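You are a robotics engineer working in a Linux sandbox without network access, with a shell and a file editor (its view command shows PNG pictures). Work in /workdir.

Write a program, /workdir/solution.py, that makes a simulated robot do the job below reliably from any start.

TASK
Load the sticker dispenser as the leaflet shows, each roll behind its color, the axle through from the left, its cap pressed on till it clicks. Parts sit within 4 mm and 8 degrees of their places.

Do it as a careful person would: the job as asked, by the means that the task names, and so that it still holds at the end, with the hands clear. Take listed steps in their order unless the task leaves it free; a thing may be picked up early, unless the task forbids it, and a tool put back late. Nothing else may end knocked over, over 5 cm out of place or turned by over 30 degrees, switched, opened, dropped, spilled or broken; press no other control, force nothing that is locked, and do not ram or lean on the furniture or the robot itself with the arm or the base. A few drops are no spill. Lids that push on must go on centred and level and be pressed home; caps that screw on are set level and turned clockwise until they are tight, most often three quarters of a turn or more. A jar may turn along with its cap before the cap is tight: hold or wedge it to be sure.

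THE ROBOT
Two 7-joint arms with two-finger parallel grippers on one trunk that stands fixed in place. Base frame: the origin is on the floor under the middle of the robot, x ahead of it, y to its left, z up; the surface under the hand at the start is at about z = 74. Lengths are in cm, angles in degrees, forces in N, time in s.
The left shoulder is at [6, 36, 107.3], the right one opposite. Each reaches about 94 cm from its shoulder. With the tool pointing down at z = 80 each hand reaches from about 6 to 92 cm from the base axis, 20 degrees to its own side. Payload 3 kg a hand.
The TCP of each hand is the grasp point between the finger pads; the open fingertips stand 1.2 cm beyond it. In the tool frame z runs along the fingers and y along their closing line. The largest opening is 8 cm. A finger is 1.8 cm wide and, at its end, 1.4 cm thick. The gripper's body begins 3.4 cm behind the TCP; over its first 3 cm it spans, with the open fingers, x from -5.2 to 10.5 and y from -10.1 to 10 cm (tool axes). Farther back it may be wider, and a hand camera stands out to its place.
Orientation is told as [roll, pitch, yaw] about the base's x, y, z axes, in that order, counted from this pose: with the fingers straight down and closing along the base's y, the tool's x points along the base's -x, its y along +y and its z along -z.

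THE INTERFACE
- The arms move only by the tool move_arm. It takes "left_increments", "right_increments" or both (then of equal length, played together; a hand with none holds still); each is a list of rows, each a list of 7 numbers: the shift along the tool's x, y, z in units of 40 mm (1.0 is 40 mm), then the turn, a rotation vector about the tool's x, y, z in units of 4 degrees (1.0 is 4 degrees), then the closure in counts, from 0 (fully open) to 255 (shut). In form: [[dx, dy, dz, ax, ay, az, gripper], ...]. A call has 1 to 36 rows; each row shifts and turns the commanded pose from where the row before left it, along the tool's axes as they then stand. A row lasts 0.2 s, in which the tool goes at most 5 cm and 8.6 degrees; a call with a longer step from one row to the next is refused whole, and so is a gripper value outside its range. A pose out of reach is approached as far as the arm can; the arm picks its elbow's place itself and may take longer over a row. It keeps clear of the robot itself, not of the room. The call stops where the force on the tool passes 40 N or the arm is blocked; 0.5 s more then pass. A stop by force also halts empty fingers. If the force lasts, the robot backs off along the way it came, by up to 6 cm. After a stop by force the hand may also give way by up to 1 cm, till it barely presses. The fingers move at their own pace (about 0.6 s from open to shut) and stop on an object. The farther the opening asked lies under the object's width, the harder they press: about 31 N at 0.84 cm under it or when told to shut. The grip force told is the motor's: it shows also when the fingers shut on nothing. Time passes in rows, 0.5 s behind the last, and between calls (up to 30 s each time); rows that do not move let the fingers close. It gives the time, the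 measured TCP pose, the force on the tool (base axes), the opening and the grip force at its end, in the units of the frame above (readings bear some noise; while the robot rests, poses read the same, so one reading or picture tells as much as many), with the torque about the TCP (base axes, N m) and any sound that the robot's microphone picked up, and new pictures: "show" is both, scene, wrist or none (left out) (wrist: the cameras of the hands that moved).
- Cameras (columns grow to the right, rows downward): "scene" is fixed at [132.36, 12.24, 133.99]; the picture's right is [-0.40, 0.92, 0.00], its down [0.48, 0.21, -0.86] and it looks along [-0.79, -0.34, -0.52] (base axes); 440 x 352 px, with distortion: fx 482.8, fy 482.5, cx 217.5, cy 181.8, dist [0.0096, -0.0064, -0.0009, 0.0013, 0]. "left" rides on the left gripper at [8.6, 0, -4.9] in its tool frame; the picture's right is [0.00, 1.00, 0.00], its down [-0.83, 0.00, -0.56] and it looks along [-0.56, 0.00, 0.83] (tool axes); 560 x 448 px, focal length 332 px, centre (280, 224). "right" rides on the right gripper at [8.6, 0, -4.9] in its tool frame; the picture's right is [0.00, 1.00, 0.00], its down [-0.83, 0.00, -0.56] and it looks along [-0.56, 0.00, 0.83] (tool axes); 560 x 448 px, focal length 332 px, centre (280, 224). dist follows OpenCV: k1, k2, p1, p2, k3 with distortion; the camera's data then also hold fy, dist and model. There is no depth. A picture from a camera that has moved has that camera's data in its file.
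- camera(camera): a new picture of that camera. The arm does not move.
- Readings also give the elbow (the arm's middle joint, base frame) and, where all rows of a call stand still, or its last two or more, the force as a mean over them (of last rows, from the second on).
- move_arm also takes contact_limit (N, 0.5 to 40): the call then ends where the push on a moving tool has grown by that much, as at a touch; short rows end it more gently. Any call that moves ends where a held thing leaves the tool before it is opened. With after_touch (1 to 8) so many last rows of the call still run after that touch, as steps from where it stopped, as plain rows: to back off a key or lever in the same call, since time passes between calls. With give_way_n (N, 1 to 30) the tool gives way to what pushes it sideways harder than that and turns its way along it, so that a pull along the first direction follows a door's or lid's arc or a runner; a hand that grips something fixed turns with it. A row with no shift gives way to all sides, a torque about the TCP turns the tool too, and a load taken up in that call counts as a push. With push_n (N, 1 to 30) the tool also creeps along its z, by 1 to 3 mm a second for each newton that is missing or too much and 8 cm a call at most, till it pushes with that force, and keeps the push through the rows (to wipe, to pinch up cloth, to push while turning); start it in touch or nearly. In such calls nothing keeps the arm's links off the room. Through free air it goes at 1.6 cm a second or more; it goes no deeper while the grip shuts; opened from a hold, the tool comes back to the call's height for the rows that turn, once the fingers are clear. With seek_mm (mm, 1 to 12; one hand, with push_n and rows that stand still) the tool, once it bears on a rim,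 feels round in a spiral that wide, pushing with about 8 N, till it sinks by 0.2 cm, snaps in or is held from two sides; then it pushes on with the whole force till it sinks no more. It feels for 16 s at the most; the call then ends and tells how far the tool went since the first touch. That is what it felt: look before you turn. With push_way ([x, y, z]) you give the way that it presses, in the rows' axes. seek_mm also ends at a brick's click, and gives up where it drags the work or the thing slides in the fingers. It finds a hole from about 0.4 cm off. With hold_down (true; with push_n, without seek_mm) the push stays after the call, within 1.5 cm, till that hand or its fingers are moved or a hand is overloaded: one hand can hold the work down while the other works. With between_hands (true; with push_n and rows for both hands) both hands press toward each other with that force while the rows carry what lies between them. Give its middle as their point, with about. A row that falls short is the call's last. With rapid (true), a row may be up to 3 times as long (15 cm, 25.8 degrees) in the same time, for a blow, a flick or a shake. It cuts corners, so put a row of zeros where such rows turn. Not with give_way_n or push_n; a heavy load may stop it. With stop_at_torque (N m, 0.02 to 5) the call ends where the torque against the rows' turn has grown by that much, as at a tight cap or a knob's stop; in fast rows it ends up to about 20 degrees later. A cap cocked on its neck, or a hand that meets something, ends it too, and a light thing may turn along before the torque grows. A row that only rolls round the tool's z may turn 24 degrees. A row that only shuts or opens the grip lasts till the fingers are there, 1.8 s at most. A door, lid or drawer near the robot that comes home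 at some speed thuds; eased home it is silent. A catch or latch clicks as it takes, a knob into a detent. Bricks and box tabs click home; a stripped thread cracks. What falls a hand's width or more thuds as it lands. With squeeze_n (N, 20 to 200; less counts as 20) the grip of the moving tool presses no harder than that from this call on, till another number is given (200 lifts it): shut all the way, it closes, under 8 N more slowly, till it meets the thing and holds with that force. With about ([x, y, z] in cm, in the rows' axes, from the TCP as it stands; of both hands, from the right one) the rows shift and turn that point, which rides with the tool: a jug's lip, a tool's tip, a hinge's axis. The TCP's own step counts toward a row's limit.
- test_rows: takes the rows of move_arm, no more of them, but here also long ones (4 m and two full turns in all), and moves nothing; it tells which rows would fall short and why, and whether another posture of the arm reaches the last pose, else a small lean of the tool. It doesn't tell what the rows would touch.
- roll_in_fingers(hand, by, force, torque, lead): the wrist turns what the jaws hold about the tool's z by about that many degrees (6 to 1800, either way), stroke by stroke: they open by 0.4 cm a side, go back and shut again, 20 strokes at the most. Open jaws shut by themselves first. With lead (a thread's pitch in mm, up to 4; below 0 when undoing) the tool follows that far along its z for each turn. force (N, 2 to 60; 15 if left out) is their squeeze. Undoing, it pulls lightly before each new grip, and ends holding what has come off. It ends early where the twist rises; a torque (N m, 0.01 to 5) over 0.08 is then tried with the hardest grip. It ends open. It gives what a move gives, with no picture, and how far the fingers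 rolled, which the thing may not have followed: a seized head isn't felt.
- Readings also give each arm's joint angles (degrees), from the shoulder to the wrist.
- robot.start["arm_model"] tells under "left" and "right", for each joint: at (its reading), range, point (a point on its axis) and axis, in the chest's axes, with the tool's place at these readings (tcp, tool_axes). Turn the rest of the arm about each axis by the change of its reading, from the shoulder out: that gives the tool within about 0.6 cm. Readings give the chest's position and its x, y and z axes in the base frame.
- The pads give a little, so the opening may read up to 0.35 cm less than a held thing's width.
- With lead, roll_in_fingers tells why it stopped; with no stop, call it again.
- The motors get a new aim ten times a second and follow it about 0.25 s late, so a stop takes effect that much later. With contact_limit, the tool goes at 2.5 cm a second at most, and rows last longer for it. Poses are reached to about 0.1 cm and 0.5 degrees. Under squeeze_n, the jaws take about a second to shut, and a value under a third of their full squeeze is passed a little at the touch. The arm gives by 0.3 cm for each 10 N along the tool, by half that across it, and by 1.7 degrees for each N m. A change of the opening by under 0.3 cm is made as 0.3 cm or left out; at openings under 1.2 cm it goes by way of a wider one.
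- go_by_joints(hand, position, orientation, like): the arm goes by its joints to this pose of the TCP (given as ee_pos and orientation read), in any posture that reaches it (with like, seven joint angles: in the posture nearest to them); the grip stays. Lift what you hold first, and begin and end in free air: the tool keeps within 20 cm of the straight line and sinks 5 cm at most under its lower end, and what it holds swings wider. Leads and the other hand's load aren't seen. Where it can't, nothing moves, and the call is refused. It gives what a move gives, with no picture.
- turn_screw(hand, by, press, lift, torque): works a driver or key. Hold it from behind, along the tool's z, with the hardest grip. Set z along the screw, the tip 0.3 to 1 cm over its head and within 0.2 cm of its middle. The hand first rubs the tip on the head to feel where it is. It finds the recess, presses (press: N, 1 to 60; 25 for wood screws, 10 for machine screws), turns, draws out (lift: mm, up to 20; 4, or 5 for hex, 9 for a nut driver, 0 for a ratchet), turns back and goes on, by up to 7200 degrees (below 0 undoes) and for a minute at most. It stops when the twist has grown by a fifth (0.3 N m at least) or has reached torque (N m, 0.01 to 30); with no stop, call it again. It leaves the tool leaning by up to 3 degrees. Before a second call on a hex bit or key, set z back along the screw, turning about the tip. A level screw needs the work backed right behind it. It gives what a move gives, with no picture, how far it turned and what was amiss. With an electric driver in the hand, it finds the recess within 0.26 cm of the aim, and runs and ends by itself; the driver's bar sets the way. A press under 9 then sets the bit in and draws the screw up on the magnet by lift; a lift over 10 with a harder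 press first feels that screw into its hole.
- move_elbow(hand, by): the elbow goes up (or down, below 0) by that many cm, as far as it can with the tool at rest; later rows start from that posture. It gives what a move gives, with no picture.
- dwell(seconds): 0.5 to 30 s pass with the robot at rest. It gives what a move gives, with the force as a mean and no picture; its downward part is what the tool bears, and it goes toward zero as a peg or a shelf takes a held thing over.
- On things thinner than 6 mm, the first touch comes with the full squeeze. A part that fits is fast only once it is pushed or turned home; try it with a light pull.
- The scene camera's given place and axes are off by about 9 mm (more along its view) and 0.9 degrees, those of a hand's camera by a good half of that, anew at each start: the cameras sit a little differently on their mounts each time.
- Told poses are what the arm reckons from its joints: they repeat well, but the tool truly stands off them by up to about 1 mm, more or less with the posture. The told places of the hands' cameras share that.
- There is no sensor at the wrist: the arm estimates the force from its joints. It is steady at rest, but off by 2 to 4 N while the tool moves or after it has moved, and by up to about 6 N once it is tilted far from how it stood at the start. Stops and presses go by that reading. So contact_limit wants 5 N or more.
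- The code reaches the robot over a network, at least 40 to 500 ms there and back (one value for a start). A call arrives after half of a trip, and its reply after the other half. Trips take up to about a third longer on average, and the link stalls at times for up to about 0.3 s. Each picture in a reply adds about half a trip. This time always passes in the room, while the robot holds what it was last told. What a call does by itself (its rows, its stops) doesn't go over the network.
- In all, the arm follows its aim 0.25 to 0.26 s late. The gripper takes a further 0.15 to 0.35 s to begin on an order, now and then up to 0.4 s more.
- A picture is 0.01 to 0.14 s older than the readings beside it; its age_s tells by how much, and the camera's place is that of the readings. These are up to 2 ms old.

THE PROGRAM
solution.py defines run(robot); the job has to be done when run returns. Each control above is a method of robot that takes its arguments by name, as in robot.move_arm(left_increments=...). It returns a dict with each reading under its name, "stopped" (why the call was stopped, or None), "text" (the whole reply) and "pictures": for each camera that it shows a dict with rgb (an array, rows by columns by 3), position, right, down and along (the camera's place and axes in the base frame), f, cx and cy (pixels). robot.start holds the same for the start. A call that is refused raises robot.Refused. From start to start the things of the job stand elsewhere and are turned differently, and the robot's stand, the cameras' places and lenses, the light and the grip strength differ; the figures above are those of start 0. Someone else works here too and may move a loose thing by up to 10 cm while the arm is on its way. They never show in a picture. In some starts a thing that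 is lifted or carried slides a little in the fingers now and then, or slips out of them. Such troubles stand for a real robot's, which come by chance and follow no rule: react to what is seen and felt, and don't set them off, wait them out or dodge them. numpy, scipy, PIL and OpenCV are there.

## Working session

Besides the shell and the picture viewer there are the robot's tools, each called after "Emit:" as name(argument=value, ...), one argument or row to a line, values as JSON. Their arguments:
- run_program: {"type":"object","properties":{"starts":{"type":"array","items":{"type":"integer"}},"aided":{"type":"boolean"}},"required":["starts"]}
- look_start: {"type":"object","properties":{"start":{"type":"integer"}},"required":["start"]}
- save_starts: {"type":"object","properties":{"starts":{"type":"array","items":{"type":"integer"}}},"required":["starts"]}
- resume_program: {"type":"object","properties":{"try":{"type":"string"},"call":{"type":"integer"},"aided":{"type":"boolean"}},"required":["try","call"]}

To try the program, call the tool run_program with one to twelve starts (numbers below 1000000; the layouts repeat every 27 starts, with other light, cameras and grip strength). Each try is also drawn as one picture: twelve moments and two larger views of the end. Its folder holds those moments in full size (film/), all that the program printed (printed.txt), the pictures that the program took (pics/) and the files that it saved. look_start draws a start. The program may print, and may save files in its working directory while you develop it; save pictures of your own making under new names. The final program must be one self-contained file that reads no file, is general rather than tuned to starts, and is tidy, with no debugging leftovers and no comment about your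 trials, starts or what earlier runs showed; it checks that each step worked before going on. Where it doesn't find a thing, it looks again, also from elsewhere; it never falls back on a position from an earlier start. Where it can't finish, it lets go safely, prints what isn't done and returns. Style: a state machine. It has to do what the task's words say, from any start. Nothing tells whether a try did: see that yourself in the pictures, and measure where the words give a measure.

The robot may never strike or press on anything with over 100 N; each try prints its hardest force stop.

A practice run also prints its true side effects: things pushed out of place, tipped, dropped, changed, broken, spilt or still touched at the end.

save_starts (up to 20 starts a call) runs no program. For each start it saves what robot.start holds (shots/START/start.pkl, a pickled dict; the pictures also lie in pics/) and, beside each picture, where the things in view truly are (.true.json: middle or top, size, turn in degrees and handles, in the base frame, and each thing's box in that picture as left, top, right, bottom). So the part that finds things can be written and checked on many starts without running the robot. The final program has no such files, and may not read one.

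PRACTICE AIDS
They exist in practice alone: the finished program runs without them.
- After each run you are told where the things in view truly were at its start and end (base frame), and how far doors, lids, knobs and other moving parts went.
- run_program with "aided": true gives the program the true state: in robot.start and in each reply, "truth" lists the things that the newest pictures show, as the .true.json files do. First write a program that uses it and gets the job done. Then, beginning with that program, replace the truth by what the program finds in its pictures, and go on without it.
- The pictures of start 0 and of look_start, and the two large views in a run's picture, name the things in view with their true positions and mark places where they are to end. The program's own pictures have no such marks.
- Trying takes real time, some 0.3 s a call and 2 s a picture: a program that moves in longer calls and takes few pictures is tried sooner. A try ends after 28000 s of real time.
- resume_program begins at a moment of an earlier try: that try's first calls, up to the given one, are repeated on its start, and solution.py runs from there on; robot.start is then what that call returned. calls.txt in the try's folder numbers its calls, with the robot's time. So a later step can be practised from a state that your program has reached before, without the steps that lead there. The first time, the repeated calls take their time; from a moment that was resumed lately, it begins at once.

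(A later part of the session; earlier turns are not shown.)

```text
truly, at the end (base frame, cm): dispenser frame middle [60.9, -24.8, 77.0], turned 93.0 degrees; green sticker roll middle [35.3, -22.7, 77.7], turned -30.0 degrees; yellow sticker roll middle [47.2, -21.6, 77.7], turned -30.0 degrees; red sticker roll middle [41.3, -22.2, 77.7], turned -29.0 degrees; spacer plate middle [79.6, -10.7, 78.3], turned -175.0 degrees; spacer plate middle [75.2, -11.1, 78.3], turned -175.0 degrees; dispenser axle middle [62.4, -11.6, 76.3], turned -85.0 degrees; guide bar middle [62.8, -2.3, 74.7], turned 22.0 degrees; axle cap middle [46.5, -5.6, 75.0], turned 124.0 degrees
go l 2.1 [ 47.9    7.95 108.04] e [-0.02  0.    0.04] 0.1 F [0.8, -0.7, -1.4] M [0.04, 0.1, 0.1] gap 7.99 0.0 J [29, -8, 4, 126, 1, 62, 34]  {}
go r 3.7 [ 48.34 -35.65 108.01] e [-0.04 -0.01  0.01] 0.0 F [0.4, 1.0, -2.2] M [-0.29, 0.0, -0.03] gap 7.99 0.1 J [-1, -22, 1, 140, 0, 62, 0]  {}
jump l 5.3 [ 42.01  30.04 129.96] e [ 0.01  0.04 -0.04] 0.3 F [-0.5, 1.8, -1.4] M [-0.11, -0.09, 0.06] gap 7.99 0.1 J [9, -32, 0, 116, 0, 96, 10]  {}
   dq [-0.5  -0.12  0.3   0.2   0.2  -0.17  0.02]
jump r 7.0 [ 48.96 -19.76 108.44] e [0.   0.04 0.  ] 0.3 F [0.3, -0.9, -0.6] M [-0.01, 0.06, 0.05] gap 7.99 0.0 J [12, 2, 5, 112, 9, 95, 15]  {}
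   dq [-4.82 -0.08  4.9   0.12 -0.2  -0.25  0.31]
jump r 8.9 [ 67.18 -17.01 109.25] e [-0.05 -0.01  0.01] 0.2 F [-0.1, 0.5, -0.1] M [-0.17, 0.07, -0.06] gap 7.99 0.0 J [16, 25, 0, 79, 4, 89, 15]  {}
   dq [ 0.16 -0.06 -0.2   0.15  0.12 -0.09 -0.18]
jump r 11.6 [ 59.22 -13.77 108.52] e [ 0.07  0.01 -0.09] 0.3 F [0.4, -0.6, -1.3] M [0.02, 0.11, 0.1] gap 7.99 0.1 J [18, 7, 5, 107, -2, 71, -56]  {}
   dq [-4.8   0.2   5.   -0.12 -0.74  0.06  0.36]
jump r 14.2 [ 42.   -28.04 130.  ] e [ 0.   -0.04  0.  ] 0.1 F [1.4, -0.6, -0.7] M [-0.16, 0.05, -0.02] gap 7.99 0.0 J [10, -31, 1, 115, 1, 96, 12]  {}
   dq [-2.   -0.02  1.3   0.04  0.7  -0.02 -0.81]
jump l 16.4 [ 49.03   4.46 108.58] e [-0.05 -0.   -0.07] 0.3 F [0.7, 1.3, 1.1] M [-0.41, 0.1, 0.26] gap 7.99 0.1 J [31, 13, 0, 98, 13, 95, 18]  {}
   dq [ 0.27  0.03 -0.3   0.06  0.04  0.09 -0.24]
jump l 18.8 [ 65.01   9.44 109.56] e [-0.05 -0.02  0.01] 0.2 F [0.9, 0.0, -0.1] M [-0.18, 0.16, 0.18] gap 7.99 0.2 J [24, 25, 0, 79, 0, 87, 4]  {}
   dq [-0.16 -0.16  0.3   0.21 -0.24 -0.16  0.32]
jump l 21.5 [ 54.06  -4.51 110.41] e [-0.01  0.04 -0.06] 0.4 F [0.5, 0.3, 0.5] M [-0.06, 0.0, 0.13] gap 7.99 0.1 J [38, 13, 2, 97, 3, 70, -37]  {}
   dq [-1.67  0.1   1.8  -0.12 -0.76  0.2   0.51]
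jump l 23.7 [ 41.99  30.05 130.01] e [-0.01  0.05  0.01] 0.3 F [0.4, -1.6, 0.3] M [0.22, -0.11, 0.15] gap 7.99 0.0 J [9, -32, 0, 116, 0, 96, 10]  {}
   dq [-0.1  -0.12  0.    0.1   0.1  -0.17  0.02]

start 104: the program ran to its end; ended at 31 s after 19 calls; force stops 0; side effects: none; picture: runs/013_start104/film.png
truly, at the start (base frame, cm): dispenser frame middle [62.9, -20.4, 77.0], turned -153.0 degrees; green sticker roll middle [33.2, -15.9, 77.7], turned -34.0 degrees; yellow sticker roll middle [45.2, -15.6, 77.7], turned -34.0 degrees; red sticker roll middle [39.2, -15.8, 77.7], turned -33.0 degrees; spacer plate middle [78.3, -7.0, 78.3], turned -179.0 degrees; spacer plate middle [73.8, -7.1, 78.3], turned -179.0 degrees; dispenser axle middle [61.0, -6.7, 76.3], turned -89.0 degrees; guide bar middle [56.6, 2.0, 74.7], turned -165.0 degrees; axle cap middle [46.1, -5.4, 75.0], turned 140.0 degrees; leaflet middle [64.1, -39.9, 87.3], turned -179.0 degrees
truly, at the end (base frame, cm): dispenser frame middle [62.9, -20.4, 77.0], turned -153.0 degrees; green sticker roll middle [33.2, -15.9, 77.7], turned -34.0 degrees; yellow sticker roll middle [45.2, -15.6, 77.7], turned -34.0 degrees; red sticker roll middle [39.2, -15.8, 77.7], turned -33.0 degrees; spacer plate middle [78.3, -7.0, 78.3], turned -179.0 degrees; spacer plate middle [73.8, -7.1, 78.3], turned -179.0 degrees; dispenser axle middle [61.0, -6.7, 76.3], turned -89.0 degrees; guide bar middle [56.6, 2.0, 74.7], turned -165.0 degrees; axle cap middle [46.1, -5.4, 75.0], turned 140.0 degrees
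go l 2.9 [ 63.37  14.6  108.05] e [ 0.02 -0.02  0.05] 0.1 F [-0.6, 0.3, 0.2] M [-0.25, 0.0, -0.18] gap 8.0 0.0 J [16, 11, 5, 103, -1, 66, 21]  {}
go r 4.6 [ 45.76 -26.78 108.04] e [-0.01  0.02  0.04] 0.0 F [-0.7, 0.2, -2.7] M [0.0, -0.22, -0.09] gap 8.0 0.1 J [6, -25, 6, 143, 3, 62, 11]  {}
jump l 7.0 [ 42.    29.99 130.03] e [ 0.   -0.01  0.03] 0.1 F [-0.7, -0.8, 0.7] M [-0.08, -0.15, 0.0] gap 8.0 0.1 J [9, -32, 0, 116, 0, 96, 9]  {}
   dq [-0.25  0.07  0.2  -0.02 -0.01  0.04 -0.15]
jump r 9.0 [ 48.94 -19.73 108.47] e [-0.02  0.07  0.03] 0.2 F [-3.0, -1.0, -3.3] M [0.01, -0.14, -0.01] gap 8.0 0.1 J [9, 2, 8, 112, 9, 95, 14]  {}
   dq [-7.44 -0.01  7.5   0.06 -0.   -0.05  0.09]
jump r 11.6 [ 67.23 -16.96 109.19] e [ 0.    0.04 -0.05] 0.3 F [-0.4, -1.2, -2.7] M [-0.04, -0.14, 0.02] gap 8.0 0.0 J [15, 25, 1, 78, 3, 90, 16]  {}
   dq [-0.96  0.21  1.3  -0.3  -0.57  0.29  0.61]
jump r 15.1 [ 59.11 -13.82 108.7 ] e [-0.04 -0.04  0.09] 0.1 F [-2.0, -2.6, -3.0] M [0.19, -0.21, -0.03] gap 8.0 0.1 J [20, 7, 3, 107, -2, 71, -57]  {}
   dq [-2.82 -0.13  2.9   0.02 -0.33  0.15  0.05]
jump r 18.4 [ 41.99 -27.99 129.99] e [-0.01  0.01 -0.01] 0.3 F [-0.9, -1.0, -1.7] M [0.2, -0.09, 0.03] gap 8.0 0.0 J [11, -31, 1, 116, 0, 96, 12]  {}
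   dq [-1.13 -0.15  0.8   0.25  0.4  -0.31 -0.33]
jump l 21.6 [ 49.14   4.54 108.66] e [0.06 0.08 0.01] 0.2 F [1.5, 1.0, -0.4] M [-0.06, -0.01, 0.15] gap 8.0 0.2 J [31, 13, 0, 98, 13, 95, 18]  {}
   dq [ 0.31  0.03 -0.3  -0.06 -0.06  0.21 -0.02]
jump l 24.5 [ 65.08   9.51 109.59] e [0.02 0.05 0.04] 0.2 F [0.7, 0.4, 1.2] M [-0.16, 0.02, 0.06] gap 8.0 0.0 J [24, 25, 1, 78, 0, 88, 4]  {}
   dq [-0.52  0.14  0.6  -0.21 -0.14  0.35  0.03]
jump l 27.2 [ 54.    -4.56 110.41] e [-0.07 -0.01 -0.06] 0.4 F [-0.6, 0.4, 0.1] M [-0.06, -0.24, 0.0] gap 8.0 0.0 J [37, 13, 2, 97, 3, 70, -37]  {}
   dq [-1.74 -0.01  2.    0.08 -0.66  0.11  0.22]
jump l 30.3 [ 41.97  30.02 130.03] e [-0.03  0.02  0.03] 0.2 F [-0.9, 0.0, 0.1] M [-0.12, -0.1, -0.21] gap 8.0 0.2 J [9, -32, 0, 116, 0, 96, 9]  {}
   dq [-0.25 -0.13  0.2   0.18  0.09 -0.16 -0.15]

start 105: the program ran to its end; ended at 21 s after 19 calls; force stops 0; side effects: none; picture: runs/013_start105/film.png
truly, at the start (base frame, cm): dispenser frame middle [56.1, -27.6, 77.0], turned 87.0 degrees; green sticker roll middle [27.7, -21.3, 77.7], turned -37.0 degrees; yellow sticker roll middle [39.7, -21.8, 77.7], turned -37.0 degrees; red sticker roll middle [33.7, -21.6, 77.7], turned -36.0 degrees; spacer plate middle [73.2, -15.2, 78.3], turned 178.0 degrees; spacer plate middle [68.7, -15.0, 78.3], turned 178.0 degrees; dispenser axle middle [56.0, -13.9, 76.3], turned -92.0 degrees; guide bar middle [54.6, -6.5, 74.7], turned -147.0 degrees; axle cap middle [36.9, -10.7, 75.0], turned -50.0 degrees; leaflet middle [47.8, -48.7, 87.3], turned -180.0 degrees
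truly, at the end (base frame, cm): dispenser frame middle [56.1, -27.6, 77.0], turned 87.0 degrees; green sticker roll middle [27.7, -21.3, 77.7], turned -37.0 degrees; yellow sticker roll middle [39.7, -21.8, 77.7], turned -37.0 degrees; red sticker roll middle [33.7, -21.6, 77.7], turned -36.0 degrees; spacer plate middle [73.2, -15.2, 78.3], turned 178.0 degrees; spacer plate middle [68.7, -15.0, 78.3], turned 178.0 degrees; dispenser axle middle [56.0, -13.9, 76.3], turned -92.0 degrees; guide bar middle [54.6, -6.5, 74.7], turned -147.0 degrees; axle cap middle [36.9, -10.7, 75.0], turned -50.0 degrees
go l 2.0 [ 40.83   4.89 107.97] e [-0.01 -0.01 -0.03] 0.0 F [0.2, 0.2, -0.2] M [0.05, 0.13, -0.15] gap 7.99 0.0 J [35, -14, 7, 133, 2, 62, 40]  {}
go r 3.4 [ 44.7  -37.65 107.96] e [ 0.08 -0.01 -0.04] 0.1 F [0.4, 1.0, -2.8] M [-0.17, 0.06, -0.05] gap 7.99 0.0 J [-4, -29, 2, 146, 1, 63, -3]  {}
jump l 5.0 [ 41.96  30.03 130.03] e [-0.04  0.03  0.03] 0.3 F [-0.6, -0.1, 0.7] M [0.0, -0.17, -0.06] gap 7.99 0.0 J [9, -32, 0, 116, 0, 96, 9]  {}
   dq [-0.17 -0.23  0.1   0.19  0.1  -0.26 -0.16]
jump r 6.9 [ 48.91 -19.81 108.42] e [-0.05 -0.01 -0.02] 0.3 F [-1.8, -0.3, 1.5] M [0.04, -0.1, 0.03] gap 7.99 0.0 J [12, 2, 4, 112, 9, 95, 14]  {}
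   dq [-4.23 -0.2   4.3   0.25 -0.11 -0.25 -0.12]
jump r 8.7 [ 67.29 -17.01 109.2 ] e [ 0.06 -0.01 -0.04] 0.3 F [-1.8, 2.8, 0.3] M [-0.43, -0.21, 0.17] gap 7.99 0.1 J [16, 25, 0, 78, 3, 89, 16]  {}
   dq [-0.35  0.21  0.5  -0.31 -0.28  0.2   0.3 ]
jump r 11.2 [ 59.12 -13.78 108.68] e [-0.03 -0.    0.07] 0.2 F [-0.2, 2.0, 0.2] M [-0.2, 0.04, -0.09] gap 7.99 0.0 J [20, 7, 3, 107, -2, 71, -56]  {}
   dq [-2.82 -0.02  3.1  -0.11 -0.54  0.16  0.33]
jump r 13.8 [ 41.94 -28.07 130.03] e [-0.06 -0.07  0.03] 0.2 F [0.8, 2.7, -1.6] M [-0.29, 0.12, -0.08] gap 7.99 0.0 J [11, -31, 1, 116, 0, 96, 12]  {}
   dq [-1.33 -0.14  0.8   0.15  0.4  -0.11 -0.75]
jump l 15.8 [ 49.09   4.44 108.68] e [ 0.01 -0.02  0.03] 0.2 F [0.9, 1.3, 0.6] M [-0.17, 0.01, -0.1] gap 7.99 0.1 J [30, 13, 1, 98, 13, 95, 18]  {}
   dq [-0.61  0.02  0.6  -0.05 -0.05  0.19  0.08]
jump l 17.2 [ 65.06   9.43 109.51] e [-0.   -0.03 -0.04] 0.2 F [-1.8, 1.5, 0.5] M [-0.39, -0.27, -0.08] gap 7.99 0.1 J [26, 25, -2, 78, 2, 88, 4]  {}
   dq [ 1.66  0.13 -2.2  -0.19  1.07  0.14 -0.47]
jump l 19.1 [ 54.02  -4.55 110.51] e [-0.05  0.    0.04] 0.1 F [1.0, 1.5, 0.8] M [-0.14, 0.14, -0.04] gap 7.99 0.1 J [39, 13, 0, 97, 4, 70, -37]  {}
   dq [-0.25 -0.1   0.2   0.07  0.05  0.01  0.02]
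jump l 21.2 [ 41.98  30.03 129.98] e [-0.02  0.03 -0.02] 0.4 F [0.2, 0.1, 0.6] M [-0.06, -0.12, -0.18] gap 7.99 0.1 J [9, -32, 0, 116, 0, 96, 10]  {}
   dq [-0.07 -0.23 -0.1   0.19  0.3  -0.16  0.04]

start 106: the program ran to its end; ended at 29 s after 19 calls; force stops 0; side effects: none; picture: runs/013_start106/film.png
truly, at the start (base frame, cm): dispenser frame middle [63.2, -20.6, 77.0], turned -162.0 degrees; green sticker roll middle [36.4, -15.3, 77.7], turned -38.0 degrees; yellow sticker roll middle [48.4, -15.9, 77.7], turned -38.0 degrees; red sticker roll middle [42.4, -15.6, 77.7], turned -37.0 degrees; spacer plate middle [82.0, -9.8, 78.3], turned 177.0 degrees; spacer plate middle [77.5, -9.5, 78.3], turned 177.0 degrees; dispenser axle middle [64.8, -8.2, 76.3], turned -93.0 degrees; guide bar middle [72.7, 3.8, 74.7], turned -30.0 degrees; axle cap middle [57.8, -1.9, 75.0], turned -97.0 degrees; leaflet middle [52.1, -41.4, 87.3], turned 175.0 degrees
truly, at the end (base frame, cm): dispenser frame middle [63.2, -20.6, 77.0], turned -162.0 degrees; green sticker roll middle [36.4, -15.3, 77.7], turned -38.0 degrees; yellow sticker roll middle [48.4, -15.9, 77.7], turned -38.0 degrees; red sticker roll middle [42.4, -15.6, 77.7], turned -37.0 degrees; spacer plate middle [82.0, -9.8, 78.3], turned 177.0 degrees; spacer plate middle [77.5, -9.5, 78.3], turned 177.0 degrees; dispenser axle middle [64.8, -8.2, 76.3], turned -93.0 degrees; guide bar middle [72.7, 3.8, 74.7], turned -30.0 degrees; axle cap middle [57.8, -1.9, 75.0], turned -97.0 degrees
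go l 2.3 [ 55.17  10.21 108.05] e [0.01 0.01 0.04] 0.0 F [-0.9, -1.8, 0.2] M [0.09, -0.23, -0.1] gap 8.0 0.1 J [21, 1, 6, 116, 0, 63, 28]  {}
go r 4.1 [ 43.75 -34.84 108.04] e [-0.04  0.04  0.04] 0.1 F [-0.5, -0.6, -1.2] M [0.07, -0.22, 0.1] gap 8.0 0.0 J [0, -31, 2, 147, 1, 63, 1]  {}
jump l 6.8 [ 42.03  29.95 130.01] e [ 0.03 -0.05  0.01] 0.2 F [-0.3, -0.7, 0.3] M [-0.11, -0.15, -0.11] gap 8.0 0.0 J [9, -32, 0, 116, 0, 96, 9]  {}
   dq [-0.27  0.09  0.2  -0.15  0.21  0.15 -0.26]
jump r 9.0 [ 48.99 -19.8  108.38] e [ 0.03  0.   -0.06] 0.2 F [1.0, 0.0, -0.9] M [-0.04, -0.04, 0.09] gap 8.0 0.1 J [12, 2, 4, 112, 9, 95, 15]  {}
   dq [-3.83  0.11  3.9  -0.08 -0.11  0.07  0.2 ]
jump r 11.5 [ 67.22 -17.03 109.23] e [-0.01 -0.03 -0.01] 0.3 F [-1.3, -1.1, -0.8] M [0.09, -0.28, -0.1] gap 8.0 0.0 J [16, 25, 0, 78, 3, 90, 16]  {}
   dq [-0.26  0.14  0.3  -0.26 -0.28  0.32  0.02]
jump r 14.7 [ 59.15 -13.74 108.65] e [0.   0.04 0.04] 0.3 F [-0.2, -0.5, -0.9] M [0.04, -0.05, -0.12] gap 8.0 0.0 J [18, 7, 5, 106, -2, 71, -56]  {}
   dq [-4.63  0.19  5.   -0.22 -0.84  0.27  0.75]
jump r 17.8 [ 41.94 -27.99 129.98] e [-0.06  0.01 -0.02] 0.2 F [0.1, -0.5, -0.4] M [0.09, -0.13, -0.07] gap 8.0 0.1 J [11, -31, 1, 116, 1, 96, 12]  {}
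   dq [-1.92 -0.22  1.3   0.22  0.7  -0.2  -0.82]
jump l 20.1 [ 49.15   4.3  108.67] e [ 0.07 -0.16  0.02] 0.2 F [-0.6, 0.4, 1.5] M [-0.16, -0.13, 0.09] gap 8.0 0.0 J [31, 13, 0, 98, 13, 95, 18]  {}
   dq [-0.01  0.14  0.1  -0.18 -0.05 -0.08  0.17]
jump l 22.8 [ 65.04   9.38 109.59] e [-0.02 -0.08  0.04] 0.4 F [0.3, 0.7, 1.5] M [-0.22, -0.24, 0.01] gap 8.0 0.0 J [24, 25, 0, 78, 1, 88, 4]  {}
   dq [-0.44 -0.05  0.5  -0.05  0.07 -0.03  0.32]
jump l 25.3 [ 54.12  -4.63 110.53] e [ 0.05 -0.08  0.06] 0.1 F [-1.2, 0.2, 0.2] M [-0.06, -0.28, -0.02] gap 8.0 0.1 J [37, 13, 2, 97, 3, 70, -37]  {}
   dq [-1.96  0.21  2.2  -0.37 -0.65  0.23  0.41]
jump l 28.0 [ 41.97  29.99 130.03] e [-0.03 -0.01  0.03] 0.3 F [-0.9, -1.0, 0.5] M [0.08, -0.2, -0.01] gap 8.0 0.1 J [9, -32, 0, 116, 0, 96, 9]  {}
   dq [-0.37 -0.21  0.3   0.25  0.21 -0.35 -0.06]

start 107: the program ran to its end; ended at 28 s after 19 calls; force stops 0; side effects: none; picture: runs/013_start107/film.png
truly, at the start (base frame, cm): dispenser frame middle [81.8, 5.7, 77.0], turned -16.0 degrees; green sticker roll middle [77.3, -22.4, 77.7], turned 53.0 degrees; yellow sticker roll middle [77.8, -10.4, 77.7], turned 53.0 degrees; red sticker roll middle [77.5, -16.4, 77.7], turned 54.0 degrees; spacer plate middle [71.0, 23.1, 78.3], turned -92.0 degrees; spacer plate middle [70.8, 18.6, 78.3], turned -92.0 degrees; dispenser axle middle [69.8, 5.9, 76.3], turned -2.0 degrees; guide bar middle [61.2, -13.4, 74.7], turned -77.0 degrees; axle cap middle [68.5, -14.1, 75.0], turned -125.0 degrees; cherry lip balm middle [58.2, 49.4, 80.6], turned -92.0 degrees; cherry lip balm middle [64.2, 49.2, 80.6], turned -92.0 degrees; apricot lip balm middle [70.2, 48.9, 80.6], turned -92.0 degrees; apricot lip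 balm middle [76.2, 48.7, 80.6], turned -92.0 degrees
truly, at the end (base frame, cm): dispenser frame middle [81.8, 5.7, 77.0], turned -16.0 degrees; green sticker roll middle [77.3, -22.4, 77.7], turned 53.0 degrees; yellow sticker roll middle [77.8, -10.4, 77.7], turned 53.0 degrees; red sticker roll middle [77.5, -16.4, 77.7], turned 54.0 degrees; spacer plate middle [71.0, 23.1, 78.3], turned -92.0 degrees; spacer plate middle [70.8, 18.6, 78.3], turned -92.0 degrees; dispenser axle middle [69.8, 5.9, 76.3], turned -2.0 degrees; guide bar middle [61.2, -13.4, 74.7], turned -77.0 degrees; axle cap middle [68.5, -14.1, 75.0], turned -125.0 degrees
go l 2.2 [ 53.97  21.16 108.  ] e [0.04 0.   0.  ] 0.0 F [-0.5, -0.7, -1.8] M [0.17, 0.16, -0.18] gap 8.0 0.1 J [10, -8, 7, 127, 1, 62, 16]  {}
go r 3.4 [ 51.13 -22.94 108.03] e [-0.04  0.    0.03] 0.0 F [1.4, 2.3, -1.0] M [-0.25, 0.14, -0.09] gap 8.0 0.0 J [9, -14, 7, 132, 2, 61, 15]  {}
jump l 6.0 [ 41.98  30.02 130.04] e [-0.02  0.02  0.04] 0.2 F [0.2, -1.2, -2.4] M [-0.03, -0.08, -0.1] gap 8.0 0.0 J [9, -32, 0, 116, 0, 96, 9]  {}
   dq [-0.37 -0.08  0.3   0.03  0.1  -0.04 -0.39]
jump r 7.8 [ 48.96 -19.81 108.43] e [ 0.   -0.01 -0.01] 0.2 F [1.0, 1.6, -0.4] M [-0.16, 0.04, -0.05] gap 8.0 0.0 J [10, 2, 6, 112, 9, 95, 15]  {}
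   dq [-6.46 -0.04  6.5   0.08 -0.1  -0.15  0.3 ]
jump r 10.3 [ 67.23 -16.94 109.19] e [ 0.    0.06 -0.05] 0.2 F [0.2, 0.6, 1.4] M [-0.05, 0.08, -0.04] gap 8.0 0.0 J [16, 25, 0, 78, 4, 90, 16]  {}
   dq [ 0.42  0.16 -0.5  -0.15  0.22  0.28  0.01]
jump r 13.6 [ 59.19 -13.77 108.64] e [0.04 0.01 0.03] 0.2 F [3.2, -1.2, -1.7] M [0.11, 0.37, -0.08] gap 8.0 0.0 J [20, 7, 4, 107, -2, 71, -56]  {}
   dq [-3.54  0.05  3.7  -0.09 -0.54  0.06  0.16]
jump r 16.7 [ 41.95 -28.01 130.  ] e [-0.05 -0.01  0.  ] 0.3 F [2.4, 1.9, -0.3] M [-0.1, 0.29, -0.06] gap 8.0 0.1 J [11, -31, 1, 115, 1, 96, 12]  {}
   dq [-1.64 -0.07  1.    0.05  0.8   0.11 -0.62]
jump l 18.9 [ 49.11   4.33 108.61] e [ 0.03 -0.13 -0.04] 0.1 F [-0.1, 0.7, -0.8] M [-0.08, 0.13, 0.04] gap 8.0 0.0 J [31, 13, 0, 98, 14, 95, 18]  {}
   dq [ 0.5   0.16 -0.5  -0.11  0.14 -0.07 -0.04]
jump l 21.6 [ 65.06   9.44 109.62] e [-0.   -0.02  0.07] 0.2 F [-0.3, -0.5, -2.8] M [0.04, 0.13, -0.19] gap 8.0 0.2 J [24, 25, 0, 78, 0, 88, 4]  {}
   dq [-0.22  0.08  0.3  -0.29 -0.14  0.29  0.11]
jump l 24.1 [ 54.04  -4.58 110.44] e [-0.03 -0.03 -0.03] 0.4 F [-0.4, 0.5, -1.5] M [-0.24, -0.05, 0.0] gap 8.0 0.1 J [37, 13, 3, 97, 3, 70, -37]  {}
   dq [-2.24  0.13  2.6  -0.18 -0.86  0.24  0.39]
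jump l 27.7 [ 42.04  29.95 129.92] e [ 0.04 -0.05 -0.08] 0.2 F [0.6, -0.4, -1.6] M [0.05, 0.07, -0.15] gap 8.0 0.1 J [9, -32, 0, 116, 0, 96, 9]  {}
   dq [-0.27 -0.08  0.2   0.13  0.1  -0.24 -0.09]

start 108: the program ran to its end; ended at 23 s after 19 calls; force stops 0; side effects: none; picture: runs/013_start108/film.png
truly, at the start (base frame, cm): dispenser frame middle [57.0, -26.4, 77.0], turned 179.0 degrees; green sticker roll middle [32.0, -19.5, 77.7], turned -41.0 degrees; yellow sticker roll middle [44.0, -20.7, 77.7], turned -41.0 degrees; red sticker roll middle [38.0, -20.1, 77.7], turned -40.0 degrees; spacer plate middle [77.9, -16.1, 78.3], turned 174.0 degrees; spacer plate middle [73.4, -15.6, 78.3], turned 174.0 degrees; dispenser axle middle [60.7, -13.7, 76.3], turned -96.0 degrees; guide bar middle [88.0, -30.3, 74.7], turned 149.0 degrees; axle cap middle [55.7, -3.2, 75.0], turned 83.0 degrees; leaflet middle [47.8, -45.4, 87.3], turned 178.0 degrees; cherry lip balm middle [104.9, -5.0, 80.6], turned 174.0 degrees; cherry lip balm middle [104.3, -11.0, 80.6], turned 174.0 degrees; apricot lip balm middle [103.7, -16.9, 80.6], turned 174.0 degrees
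truly, at the end (base frame, cm): dispenser frame middle [57.0, -26.4, 77.0], turned 179.0 degrees; green sticker roll middle [32.0, -19.5, 77.7], turned -41.0 degrees; yellow sticker roll middle [44.0, -20.7, 77.7], turned -41.0 degrees; red sticker roll middle [38.0, -20.1, 77.7], turned -40.0 degrees; spacer plate middle [77.9, -16.1, 78.3], turned 174.0 degrees; spacer plate middle [73.4, -15.6, 78.3], turned 174.0 degrees; dispenser axle middle [60.7, -13.7, 76.3], turned -96.0 degrees; guide bar middle [88.0, -30.3, 74.7], turned 149.0 degrees; axle cap middle [55.7, -3.2, 75.0], turned 83.0 degrees
go l 2.7 [ 68.43   0.98 107.98] e [ 0.    0.02 -0.02] 0.0 F [0.6, -0.4, 0.1] M [0.17, 0.14, -0.17] gap 8.01 0.1 J [24, 32, 7, 72, -4, 76, 31]  {}
go r 3.4 [ 44.09 -30.4  109.81] e [-0.03  0.02  0.  ] 0.0 F [-0.4, -0.5, 0.5] M [0.19, 0.15, -0.19] gap 8.01 0.0 J [3, -30, 5, 144, 2, 66, 6]  {}
jump l 6.1 [ 41.98  30.02 129.96] e [-0.02  0.02 -0.04] 0.2 F [0.1, -0.2, -0.9] M [0.13, 0.04, -0.07] gap 8.01 0.0 J [10, -32, 0, 116, 0, 96, 10]  {}
   dq [ 0.1  -0.22 -0.1   0.27 -0.   -0.24  0.11]
jump r 7.8 [ 48.96 -19.76 108.43] e [ 0.    0.04 -0.01] 0.1 F [0.8, -2.1, 1.2] M [0.23, 0.07, -0.21] gap 8.01 0.1 J [13, 2, 4, 112, 9, 95, 14]  {}
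   dq [-3.52  0.02  3.6  -0.1  -0.11  0.07  0.1 ]
jump r 9.6 [ 67.22 -17.01 109.25] e [-0.01 -0.01  0.01] 0.1 F [0.3, -0.9, 0.8] M [0.02, 0.19, -0.18] gap 8.01 0.0 J [14, 25, 3, 79, 3, 89, 16]  {}
   dq [-2.44  0.04  3.1   0.03 -1.08 -0.08  0.71]
jump r 12.2 [ 59.14 -13.86 108.6 ] e [-0.01 -0.08 -0.01] 0.2 F [2.3, -1.1, 1.1] M [0.07, 0.19, -0.22] gap 8.01 0.1 J [19, 7, 4, 107, -2, 71, -56]  {}
   dq [-3.6  -0.1   3.7   0.25 -0.54 -0.22  0.25]
jump r 14.8 [ 41.97 -27.98 130.05] e [-0.03  0.02  0.05] 0.3 F [1.1, -1.0, 0.3] M [0.1, 0.08, -0.24] gap 8.01 0.1 J [11, -31, 1, 115, 0, 96, 12]  {}
   dq [-1.2   0.19  0.9  -0.29  0.4   0.3  -0.32]
jump l 17.0 [ 49.09   4.42 108.63] e [ 0.01 -0.04 -0.02] 0.2 F [0.6, 1.0, 0.0] M [0.1, 0.2, 0.01] gap 8.01 0.0 J [31, 13, -1, 98, 14, 94, 18]  {}
   dq [ 0.47 -0.09 -0.6   0.15  0.24 -0.19  0.06]
jump l 18.4 [ 65.1    9.42 109.57] e [ 0.04 -0.04  0.02] 0.2 F [0.3, 0.3, -0.3] M [0.05, 0.11, -0.06] gap 8.01 0.1 J [24, 25, 0, 78, 0, 88, 4]  {}
   dq [ 0.05  0.23 -0.1  -0.41 -0.04  0.46 -0.19]
jump l 20.2 [ 54.07  -4.57 110.42] e [ 0.   -0.02 -0.05] 0.2 F [-0.4, 0.0, -1.2] M [0.09, 0.04, -0.17] gap 8.01 0.1 J [37, 13, 2, 97, 4, 70, -37]  {}
   dq [-1.96  0.09  2.1  -0.03 -0.36  0.02  0.2 ]
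jump l 22.5 [ 41.98  30.01 130.02] e [-0.02  0.01  0.02] 0.1 F [-0.5, -0.4, 0.4] M [0.13, -0.04, -0.11] gap 8.01 0.0 J [9, -32, 0, 116, 0, 96, 9]  {}
   dq [-0.2  -0.12  0.1   0.07  0.1  -0.04 -0.19]

start 109: the program ran to its end; ended at 26 s after 19 calls; force stops 0; side effects: none; picture: runs/013_start109/film.png
truly, at the start (base frame, cm): dispenser frame middle [61.1, -15.2, 77.0], turned -8.0 degrees; green sticker roll middle [35.4, -14.5, 77.7], turned -29.0 degrees; yellow sticker roll middle [47.3, -13.2, 77.7], turned -29.0 degrees; red sticker roll middle [41.3, -13.8, 77.7], turned -27.0 degrees; spacer plate middle [79.5, -1.6, 78.3], turned -174.0 degrees; spacer plate middle [75.0, -2.1, 78.3], turned -174.0 degrees; dispenser axle middle [62.2, -2.9, 76.3], turned -84.0 degrees; guide bar middle [80.1, 8.7, 74.7], turned 161.0 degrees; axle cap middle [50.1, -2.5, 75.0], turned 68.0 degrees; leaflet middle [70.0, -37.5, 87.3], turned -172.0 degrees
truly, at the end (base frame, cm): dispenser frame middle [61.1, -15.2, 77.0], turned -8.0 degrees; green sticker roll middle [35.4, -14.5, 77.7], turned -29.0 degrees; yellow sticker roll middle [47.3, -13.2, 77.7], turned -29.0 degrees; red sticker roll middle [41.3, -13.8, 77.7], turned -27.0 degrees; spacer plate middle [79.5, -1.6, 78.3], turned -174.0 degrees; spacer plate middle [75.0, -2.1, 78.3], turned -174.0 degrees; dispenser axle middle [62.2, -2.9, 76.3], turned -84.0 degrees; guide bar middle [80.1, 8.7, 74.7], turned 161.0 degrees; axle cap middle [50.1, -2.5, 75.0], turned 68.0 degrees
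go l 2.1 [ 66.98  16.3  109.52] e [-0.01  0.01 -0.01] 0.0 F [0.0, 1.9, 1.3] M [-0.22, 0.13, 0.11] gap 8.0 0.0 J [13, 16, 6, 94, -2, 70, 19]  {}
go r 3.8 [ 49.83 -24.11 107.95] e [-0.02  0.   -0.05] 0.1 F [-0.7, -1.0, -1.5] M [0.18, 0.02, -0.02] gap 8.0 0.1 J [9, -16, 6, 135, 2, 61, 14]  {}
jump l 6.1 [ 41.95  29.99 130.  ] e [-0.05 -0.01  0.  ] 0.2 F [0.2, 0.3, 0.9] M [0.12, 0.17, 0.02] gap 8.0 0.0 J [8, -32, 1, 116, 0, 96, 9]  {}
   dq [-0.98 -0.3   0.6   0.26  0.5  -0.26 -0.48]
jump r 7.8 [ 48.96 -19.74 108.48] e [0.   0.06 0.04] 0.1 F [0.7, -2.6, -1.8] M [0.21, 0.14, 0.03] gap 8.0 0.1 J [11, 2, 6, 112, 9, 95, 15]  {}
   dq [-5.73 -0.09  5.9   0.03 -0.2  -0.05  0.31]
jump r 10.0 [ 67.28 -16.98 109.19] e [ 0.05  0.02 -0.05] 0.2 F [-2.5, -0.5, -2.2] M [-0.02, -0.16, 0.17] gap 8.0 0.0 J [16, 25, 0, 78, 4, 89, 16]  {}
   dq [ 0.14  0.23 -0.2  -0.25  0.13  0.11  0.12]
jump r 12.9 [ 59.17 -13.77 108.58] e [ 0.02  0.01 -0.03] 0.3 F [0.9, -1.3, -1.8] M [0.1, 0.19, 0.08] gap 8.0 0.1 J [22, 7, 2, 107, -2, 71, -56]  {}
   dq [-1.52  0.07  1.7  -0.1  -0.54  0.06  0.16]
jump r 15.8 [ 41.94 -28.03 130.02] e [-0.06 -0.03  0.02] 0.2 F [0.3, -0.3, -1.2] M [0.21, 0.16, -0.03] gap 8.0 0.0 J [10, -31, 1, 116, 1, 96, 12]  {}
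   dq [-2.01 -0.23  1.3   0.13  0.7  -0.11 -0.8 ]
jump l 18.7 [ 49.05   4.59 108.64] e [-0.03  0.13 -0.01] 0.0 F [-0.2, 1.5, 0.1] M [-0.15, -0.06, 0.07] gap 8.0 0.0 J [31, 12, 0, 98, 13, 95, 18]  {}
   dq [ 0.19 -0.15 -0.3   0.22 -0.05  0.01 -0.14]
jump l 20.6 [ 65.05   9.58 109.58] e [-0.01  0.12  0.03] 0.3 F [-1.3, 0.2, 1.1] M [-0.05, -0.09, 0.05] gap 8.0 0.0 J [24, 25, 0, 78, 0, 88, 4]  {}
   dq [-0.54 -0.03  0.5  -0.05 -0.13  0.17 -0.09]
jump l 23.0 [ 54.07  -4.48 110.49] e [0.   0.07 0.02] 0.2 F [0.1, 1.2, 1.2] M [-0.1, 0.18, 0.03] gap 8.0 0.1 J [37, 13, 2, 97, 3, 70, -37]  {}
   dq [-2.25  0.03  2.5  -0.08 -0.65  0.23  0.31]
jump l 25.5 [ 41.98  30.11 130.08] e [-0.02  0.11  0.08] 0.1 F [0.4, 1.2, 0.4] M [-0.09, -0.07, 0.03] gap 8.0 0.0 J [9, -32, 0, 116, 0, 96, 9]  {}
   dq [-0.28  0.    0.1  -0.14  0.    0.14 -0.18]

start 110: the program ran to its end; ended at 26 s after 19 calls; force stops 0; side effects: none; picture: runs/013_start110/film.png
truly, at the start (base frame, cm): dispenser frame middle [60.1, -23.1, 77.0], turned -7.0 degrees; green sticker roll middle [28.4, -16.7, 77.7], turned -39.0 degrees; yellow sticker roll middle [40.4, -17.5, 77.7], turned -39.0 degrees; red sticker roll middle [34.4, -17.1, 77.7], turned -38.0 degrees; spacer plate middle [74.1, -11.9, 78.3], turned 176.0 degrees; spacer plate middle [69.7, -11.6, 78.3], turned 176.0 degrees; dispenser axle middle [56.9, -10.1, 76.3], turned -94.0 degrees; guide bar middle [62.8, -1.5, 74.7], turned 45.0 degrees; axle cap middle [47.9, -1.4, 75.0], turned 12.0 degrees; leaflet middle [55.8, -41.2, 87.3], turned 174.0 degrees
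truly, at the end (base frame, cm): dispenser frame middle [60.1, -23.1, 77.0], turned -7.0 degrees; green sticker roll middle [28.4, -16.7, 77.7], turned -39.0 degrees; yellow sticker roll middle [40.4, -17.5, 77.7], turned -39.0 degrees; red sticker roll middle [34.4, -17.1, 77.7], turned -38.0 degrees; spacer plate middle [74.1, -11.9, 78.3], turned 176.0 degrees; spacer plate middle [69.7, -11.6, 78.3], turned 176.0 degrees; dispenser axle middle [56.9, -10.1, 76.3], turned -94.0 degrees; guide bar middle [62.8, -1.5, 74.7], turned 45.0 degrees; axle cap middle [47.9, -1.4, 75.0], turned 12.0 degrees
go l 2.6 [ 48.15   5.91 107.96] e [-0.01 -0.01 -0.04] 0.0 F [-0.4, 1.9, -0.8] M [-0.3, 0.11, 0.08] gap 8.0 0.0 J [26, -6, 9, 124, 1, 62, 35]  {}
go r 3.6 [ 49.82 -32.99 108.02] e [-0.01  0.01  0.02] 0.0 F [0.7, 0.7, 0.0] M [0.01, 0.01, -0.05] gap 8.0 0.0 J [0, -19, 4, 138, 2, 61, 3]  {}
jump l 6.0 [ 41.99  29.99 130.03] e [-0.01 -0.01  0.03] 0.3 F [1.0, 0.6, 1.2] M [-0.19, 0.07, 0.13] gap 8.0 0.2 J [9, -32, 0, 116, 0, 96, 10]  {}
   dq [-0.46 -0.01  0.2  -0.01  0.3   0.02  0.04]
jump r 7.8 [ 48.93 -19.79 108.49] e [-0.03  0.01  0.05] 0.3 F [1.5, 1.0, 0.2] M [-0.2, 0.14, 0.02] gap 8.0 0.1 J [6, 2, 11, 112, 9, 95, 15]  {}
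   dq [-10.54  -0.21  10.7    0.17  -0.5   -0.27   0.3 ]
jump r 9.8 [ 67.21 -16.98 109.23] e [-0.02  0.02 -0.01] 0.2 F [-0.3, 1.0, 0.5] M [-0.17, -0.11, -0.12] gap 8.0 0.1 J [15, 25, 1, 78, 3, 89, 16]  {}
   dq [-0.96  0.1   1.2  -0.17 -0.47  0.17  0.41]
jump r 12.6 [ 59.15 -13.76 108.6 ] e [ 0.    0.02 -0.01] 0.3 F [1.2, 0.2, -0.9] M [-0.01, -0.04, 0.0] gap 8.0 0.0 J [20, 7, 3, 107, -2, 71, -56]  {}
   dq [-2.53 -0.13  2.7   0.23 -0.43 -0.37  0.45]
jump r 15.2 [ 41.96 -28.07 130.  ] e [-0.04 -0.07  0.  ] 0.2 F [0.6, 1.7, -0.8] M [-0.17, 0.1, 0.09] gap 8.0 0.2 J [12, -31, 1, 116, 0, 96, 12]  {}
   dq [-1.03 -0.26  0.6   0.29  0.31 -0.23 -0.53]
jump l 17.4 [ 49.1    4.26 108.61] e [ 0.02 -0.2  -0.04] 0.2 F [1.6, 0.5, 2.6] M [-0.01, 0.24, -0.03] gap 8.0 0.2 J [31, 13, 0, 98, 13, 95, 18]  {}
   dq [ 0.49  0.06 -0.3  -0.07  0.05 -0.1  -0.03]
jump l 19.7 [ 65.02   9.38 109.6 ] e [-0.04 -0.08  0.05] 0.2 F [1.4, 1.2, 0.9] M [-0.17, 0.13, 0.01] gap 8.0 0.0 J [24, 25, 0, 78, 0, 88, 4]  {}
   dq [ 0.07 -0.04  0.1  -0.03 -0.13  0.05  0.12]
jump l 22.5 [ 54.08  -4.48 110.52] e [0.01 0.07 0.05] 0.3 F [0.4, 0.1, 0.9] M [0.0, 0.16, 0.19] gap 8.0 0.0 J [37, 13, 3, 97, 3, 70, -36]  {}
   dq [-2.55 -0.08  2.8   0.07 -0.96  0.1   0.71]
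jump l 25.6 [ 42.06  29.95 129.92] e [ 0.06 -0.05 -0.08] 0.2 F [0.3, 0.6, 1.8] M [-0.22, 0.2, 0.1] gap 8.0 0.1 J [9, -32, 0, 116, 0, 96, 10]  {}
   dq [-0.36  0.09  0.3   0.09  0.1  -0.18  0.14]

start 111: the program ran to its end; ended at 26 s after 19 calls; force stops 0; side effects: none; picture: runs/013_start111/film.png
truly, at the start (base frame, cm): dispenser frame middle [63.8, -25.5, 77.0], turned -168.0 degrees; green sticker roll middle [30.8, -18.8, 77.7], turned -38.0 degrees; yellow sticker roll middle [42.8, -19.5, 77.7], turned -39.0 degrees; red sticker roll middle [36.8, -19.1, 77.7], turned -37.0 degrees; spacer plate middle [76.4, -13.6, 78.3], turned 176.0 degrees; spacer plate middle [72.0, -13.3, 78.3], turned 176.0 degrees; dispenser axle middle [59.2, -11.9, 76.3], turned -94.0 degrees; guide bar middle [65.0, -0.4, 74.7], turned 153.0 degrees; axle cap middle [39.4, -12.6, 75.0], turned 100.0 degrees; leaflet middle [55.7, -46.6, 87.3], turned 177.0 degrees
truly, at the end (base frame, cm): dispenser frame middle [63.8, -25.5, 77.0], turned -168.0 degrees; green sticker roll middle [30.8, -18.8, 77.7], turned -38.0 degrees; yellow sticker roll middle [42.8, -19.5, 77.7], turned -39.0 degrees; red sticker roll middle [36.8, -19.1, 77.7], turned -37.0 degrees; spacer plate middle [76.4, -13.6, 78.3], turned 176.0 degrees; spacer plate middle [72.0, -13.3, 78.3], turned 176.0 degrees; dispenser axle middle [59.2, -11.9, 76.3], turned -94.0 degrees; guide bar middle [65.0, -0.4, 74.7], turned 153.0 degrees; axle cap middle [39.4, -12.6, 75.0], turned 100.0 degrees
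go l 2.2 [ 62.53   1.24 107.96] e [-0.01 -0.01 -0.04] 0.0 F [0.0, -1.0, 0.7] M [0.07, 0.11, -0.08] gap 8.0 0.1 J [27, 20, 5, 90, -2, 70, 33]  {}
go r 3.1 [ 50.15 -42.61 107.98] e [ 0.01  0.01 -0.02] 0.0 F [2.5, -0.4, 0.0] M [-0.02, 0.29, -0.04] gap 8.0 0.1 J [-9, -18, 0, 136, 0, 61, -9]  {}
jump l 5.6 [ 41.95  30.04 129.99] e [-0.05  0.04 -0.01] 0.3 F [0.8, 0.9, 0.0] M [-0.24, 0.06, -0.02] gap 8.0 0.2 J [9, -32, 0, 116, 0, 96, 10]  {}
   dq [-0.28 -0.09  0.2   0.06  0.   -0.07  0.22]
jump r 7.3 [ 48.94 -19.74 108.46] e [-0.02  0.06  0.02] 0.4 F [2.8, 0.4, 1.3] M [-0.17, -0.12, 0.01] gap 8.0 0.0 J [13, 2, 4, 112, 9, 95, 14]  {}
   dq [-3.65 -0.21  3.8   0.24 -0.3  -0.34  0.1 ]
jump r 9.5 [ 67.22 -17.02 109.21] e [-0.01 -0.02 -0.03] 0.2 F [1.1, -0.9, -0.1] M [-0.19, 0.06, 0.05] gap 8.0 0.0 J [16, 25, 0, 78, 4, 89, 16]  {}
   dq [-0.27  0.1   0.3  -0.21  0.03  0.2   0.01]
jump r 12.4 [ 59.17 -13.74 108.65] e [0.02 0.04 0.04] 0.3 F [3.6, -0.2, 0.8] M [0.09, 0.28, 0.19] gap 8.0 0.1 J [19, 7, 4, 106, -2, 71, -56]  {}
   dq [-3.63  0.18  3.9  -0.31 -0.63  0.26  0.35]
jump r 15.2 [ 41.99 -28.02 129.94] e [-0.01 -0.02 -0.06] 0.2 F [2.1, 1.0, 1.2] M [0.07, 0.29, 0.18] gap 8.0 0.0 J [11, -31, 1, 115, 0, 96, 12]  {}
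   dq [-1.84 -0.04  1.3   0.04  0.5   0.   -0.53]
jump l 18.1 [ 49.11   4.57 108.65] e [0.03 0.11 0.  ] 0.1 F [2.2, -0.6, 0.7] M [0.0, 0.24, -0.21] gap 8.0 0.1 J [31, 13, 0, 98, 13, 95, 18]  {}
   dq [ 0.29 -0.04 -0.4   0.01  0.04  0.11 -0.14]
jump l 20.6 [ 65.04   9.44 109.55] e [-0.02 -0.02  0.  ] 0.2 F [1.0, -2.0, 1.9] M [0.08, 0.13, -0.06] gap 8.0 0.0 J [24, 25, 0, 79, 0, 88, 4]  {}
   dq [-0.14 -0.02  0.2   0.03 -0.24 -0.04 -0.09]
jump l 23.0 [ 54.04  -4.56 110.51] e [-0.03 -0.01  0.04] 0.3 F [-0.4, 0.6, 1.1] M [-0.01, -0.02, 0.05] gap 8.0 0.0 J [38, 13, 1, 97, 3, 70, -37]  {}
   dq [-0.96  0.04  1.1  -0.19 -0.46  0.22  0.5 ]
jump l 25.6 [ 41.92  29.99 130.05] e [-0.08 -0.01  0.05] 0.2 F [0.6, -0.2, 2.2] M [-0.06, 0.1, -0.06] gap 8.0 0.0 J [9, -32, 0, 116, 0, 96, 10]  {}
   dq [-0.28 -0.19  0.3   0.16  0.   -0.17  0.12]
```

```bash
cd /workdir; ls runs
```

```text
003_start0
004_start0
005_start0
006_start0
007_start0
008_start0
009_start0
010_start0
011_start0
012_start0
013_start100
013_start101
013_start102
013_start103
013_start104
013_start105
013_start106
013_start107
013_start108
013_start109
013_start110
013_start111
```

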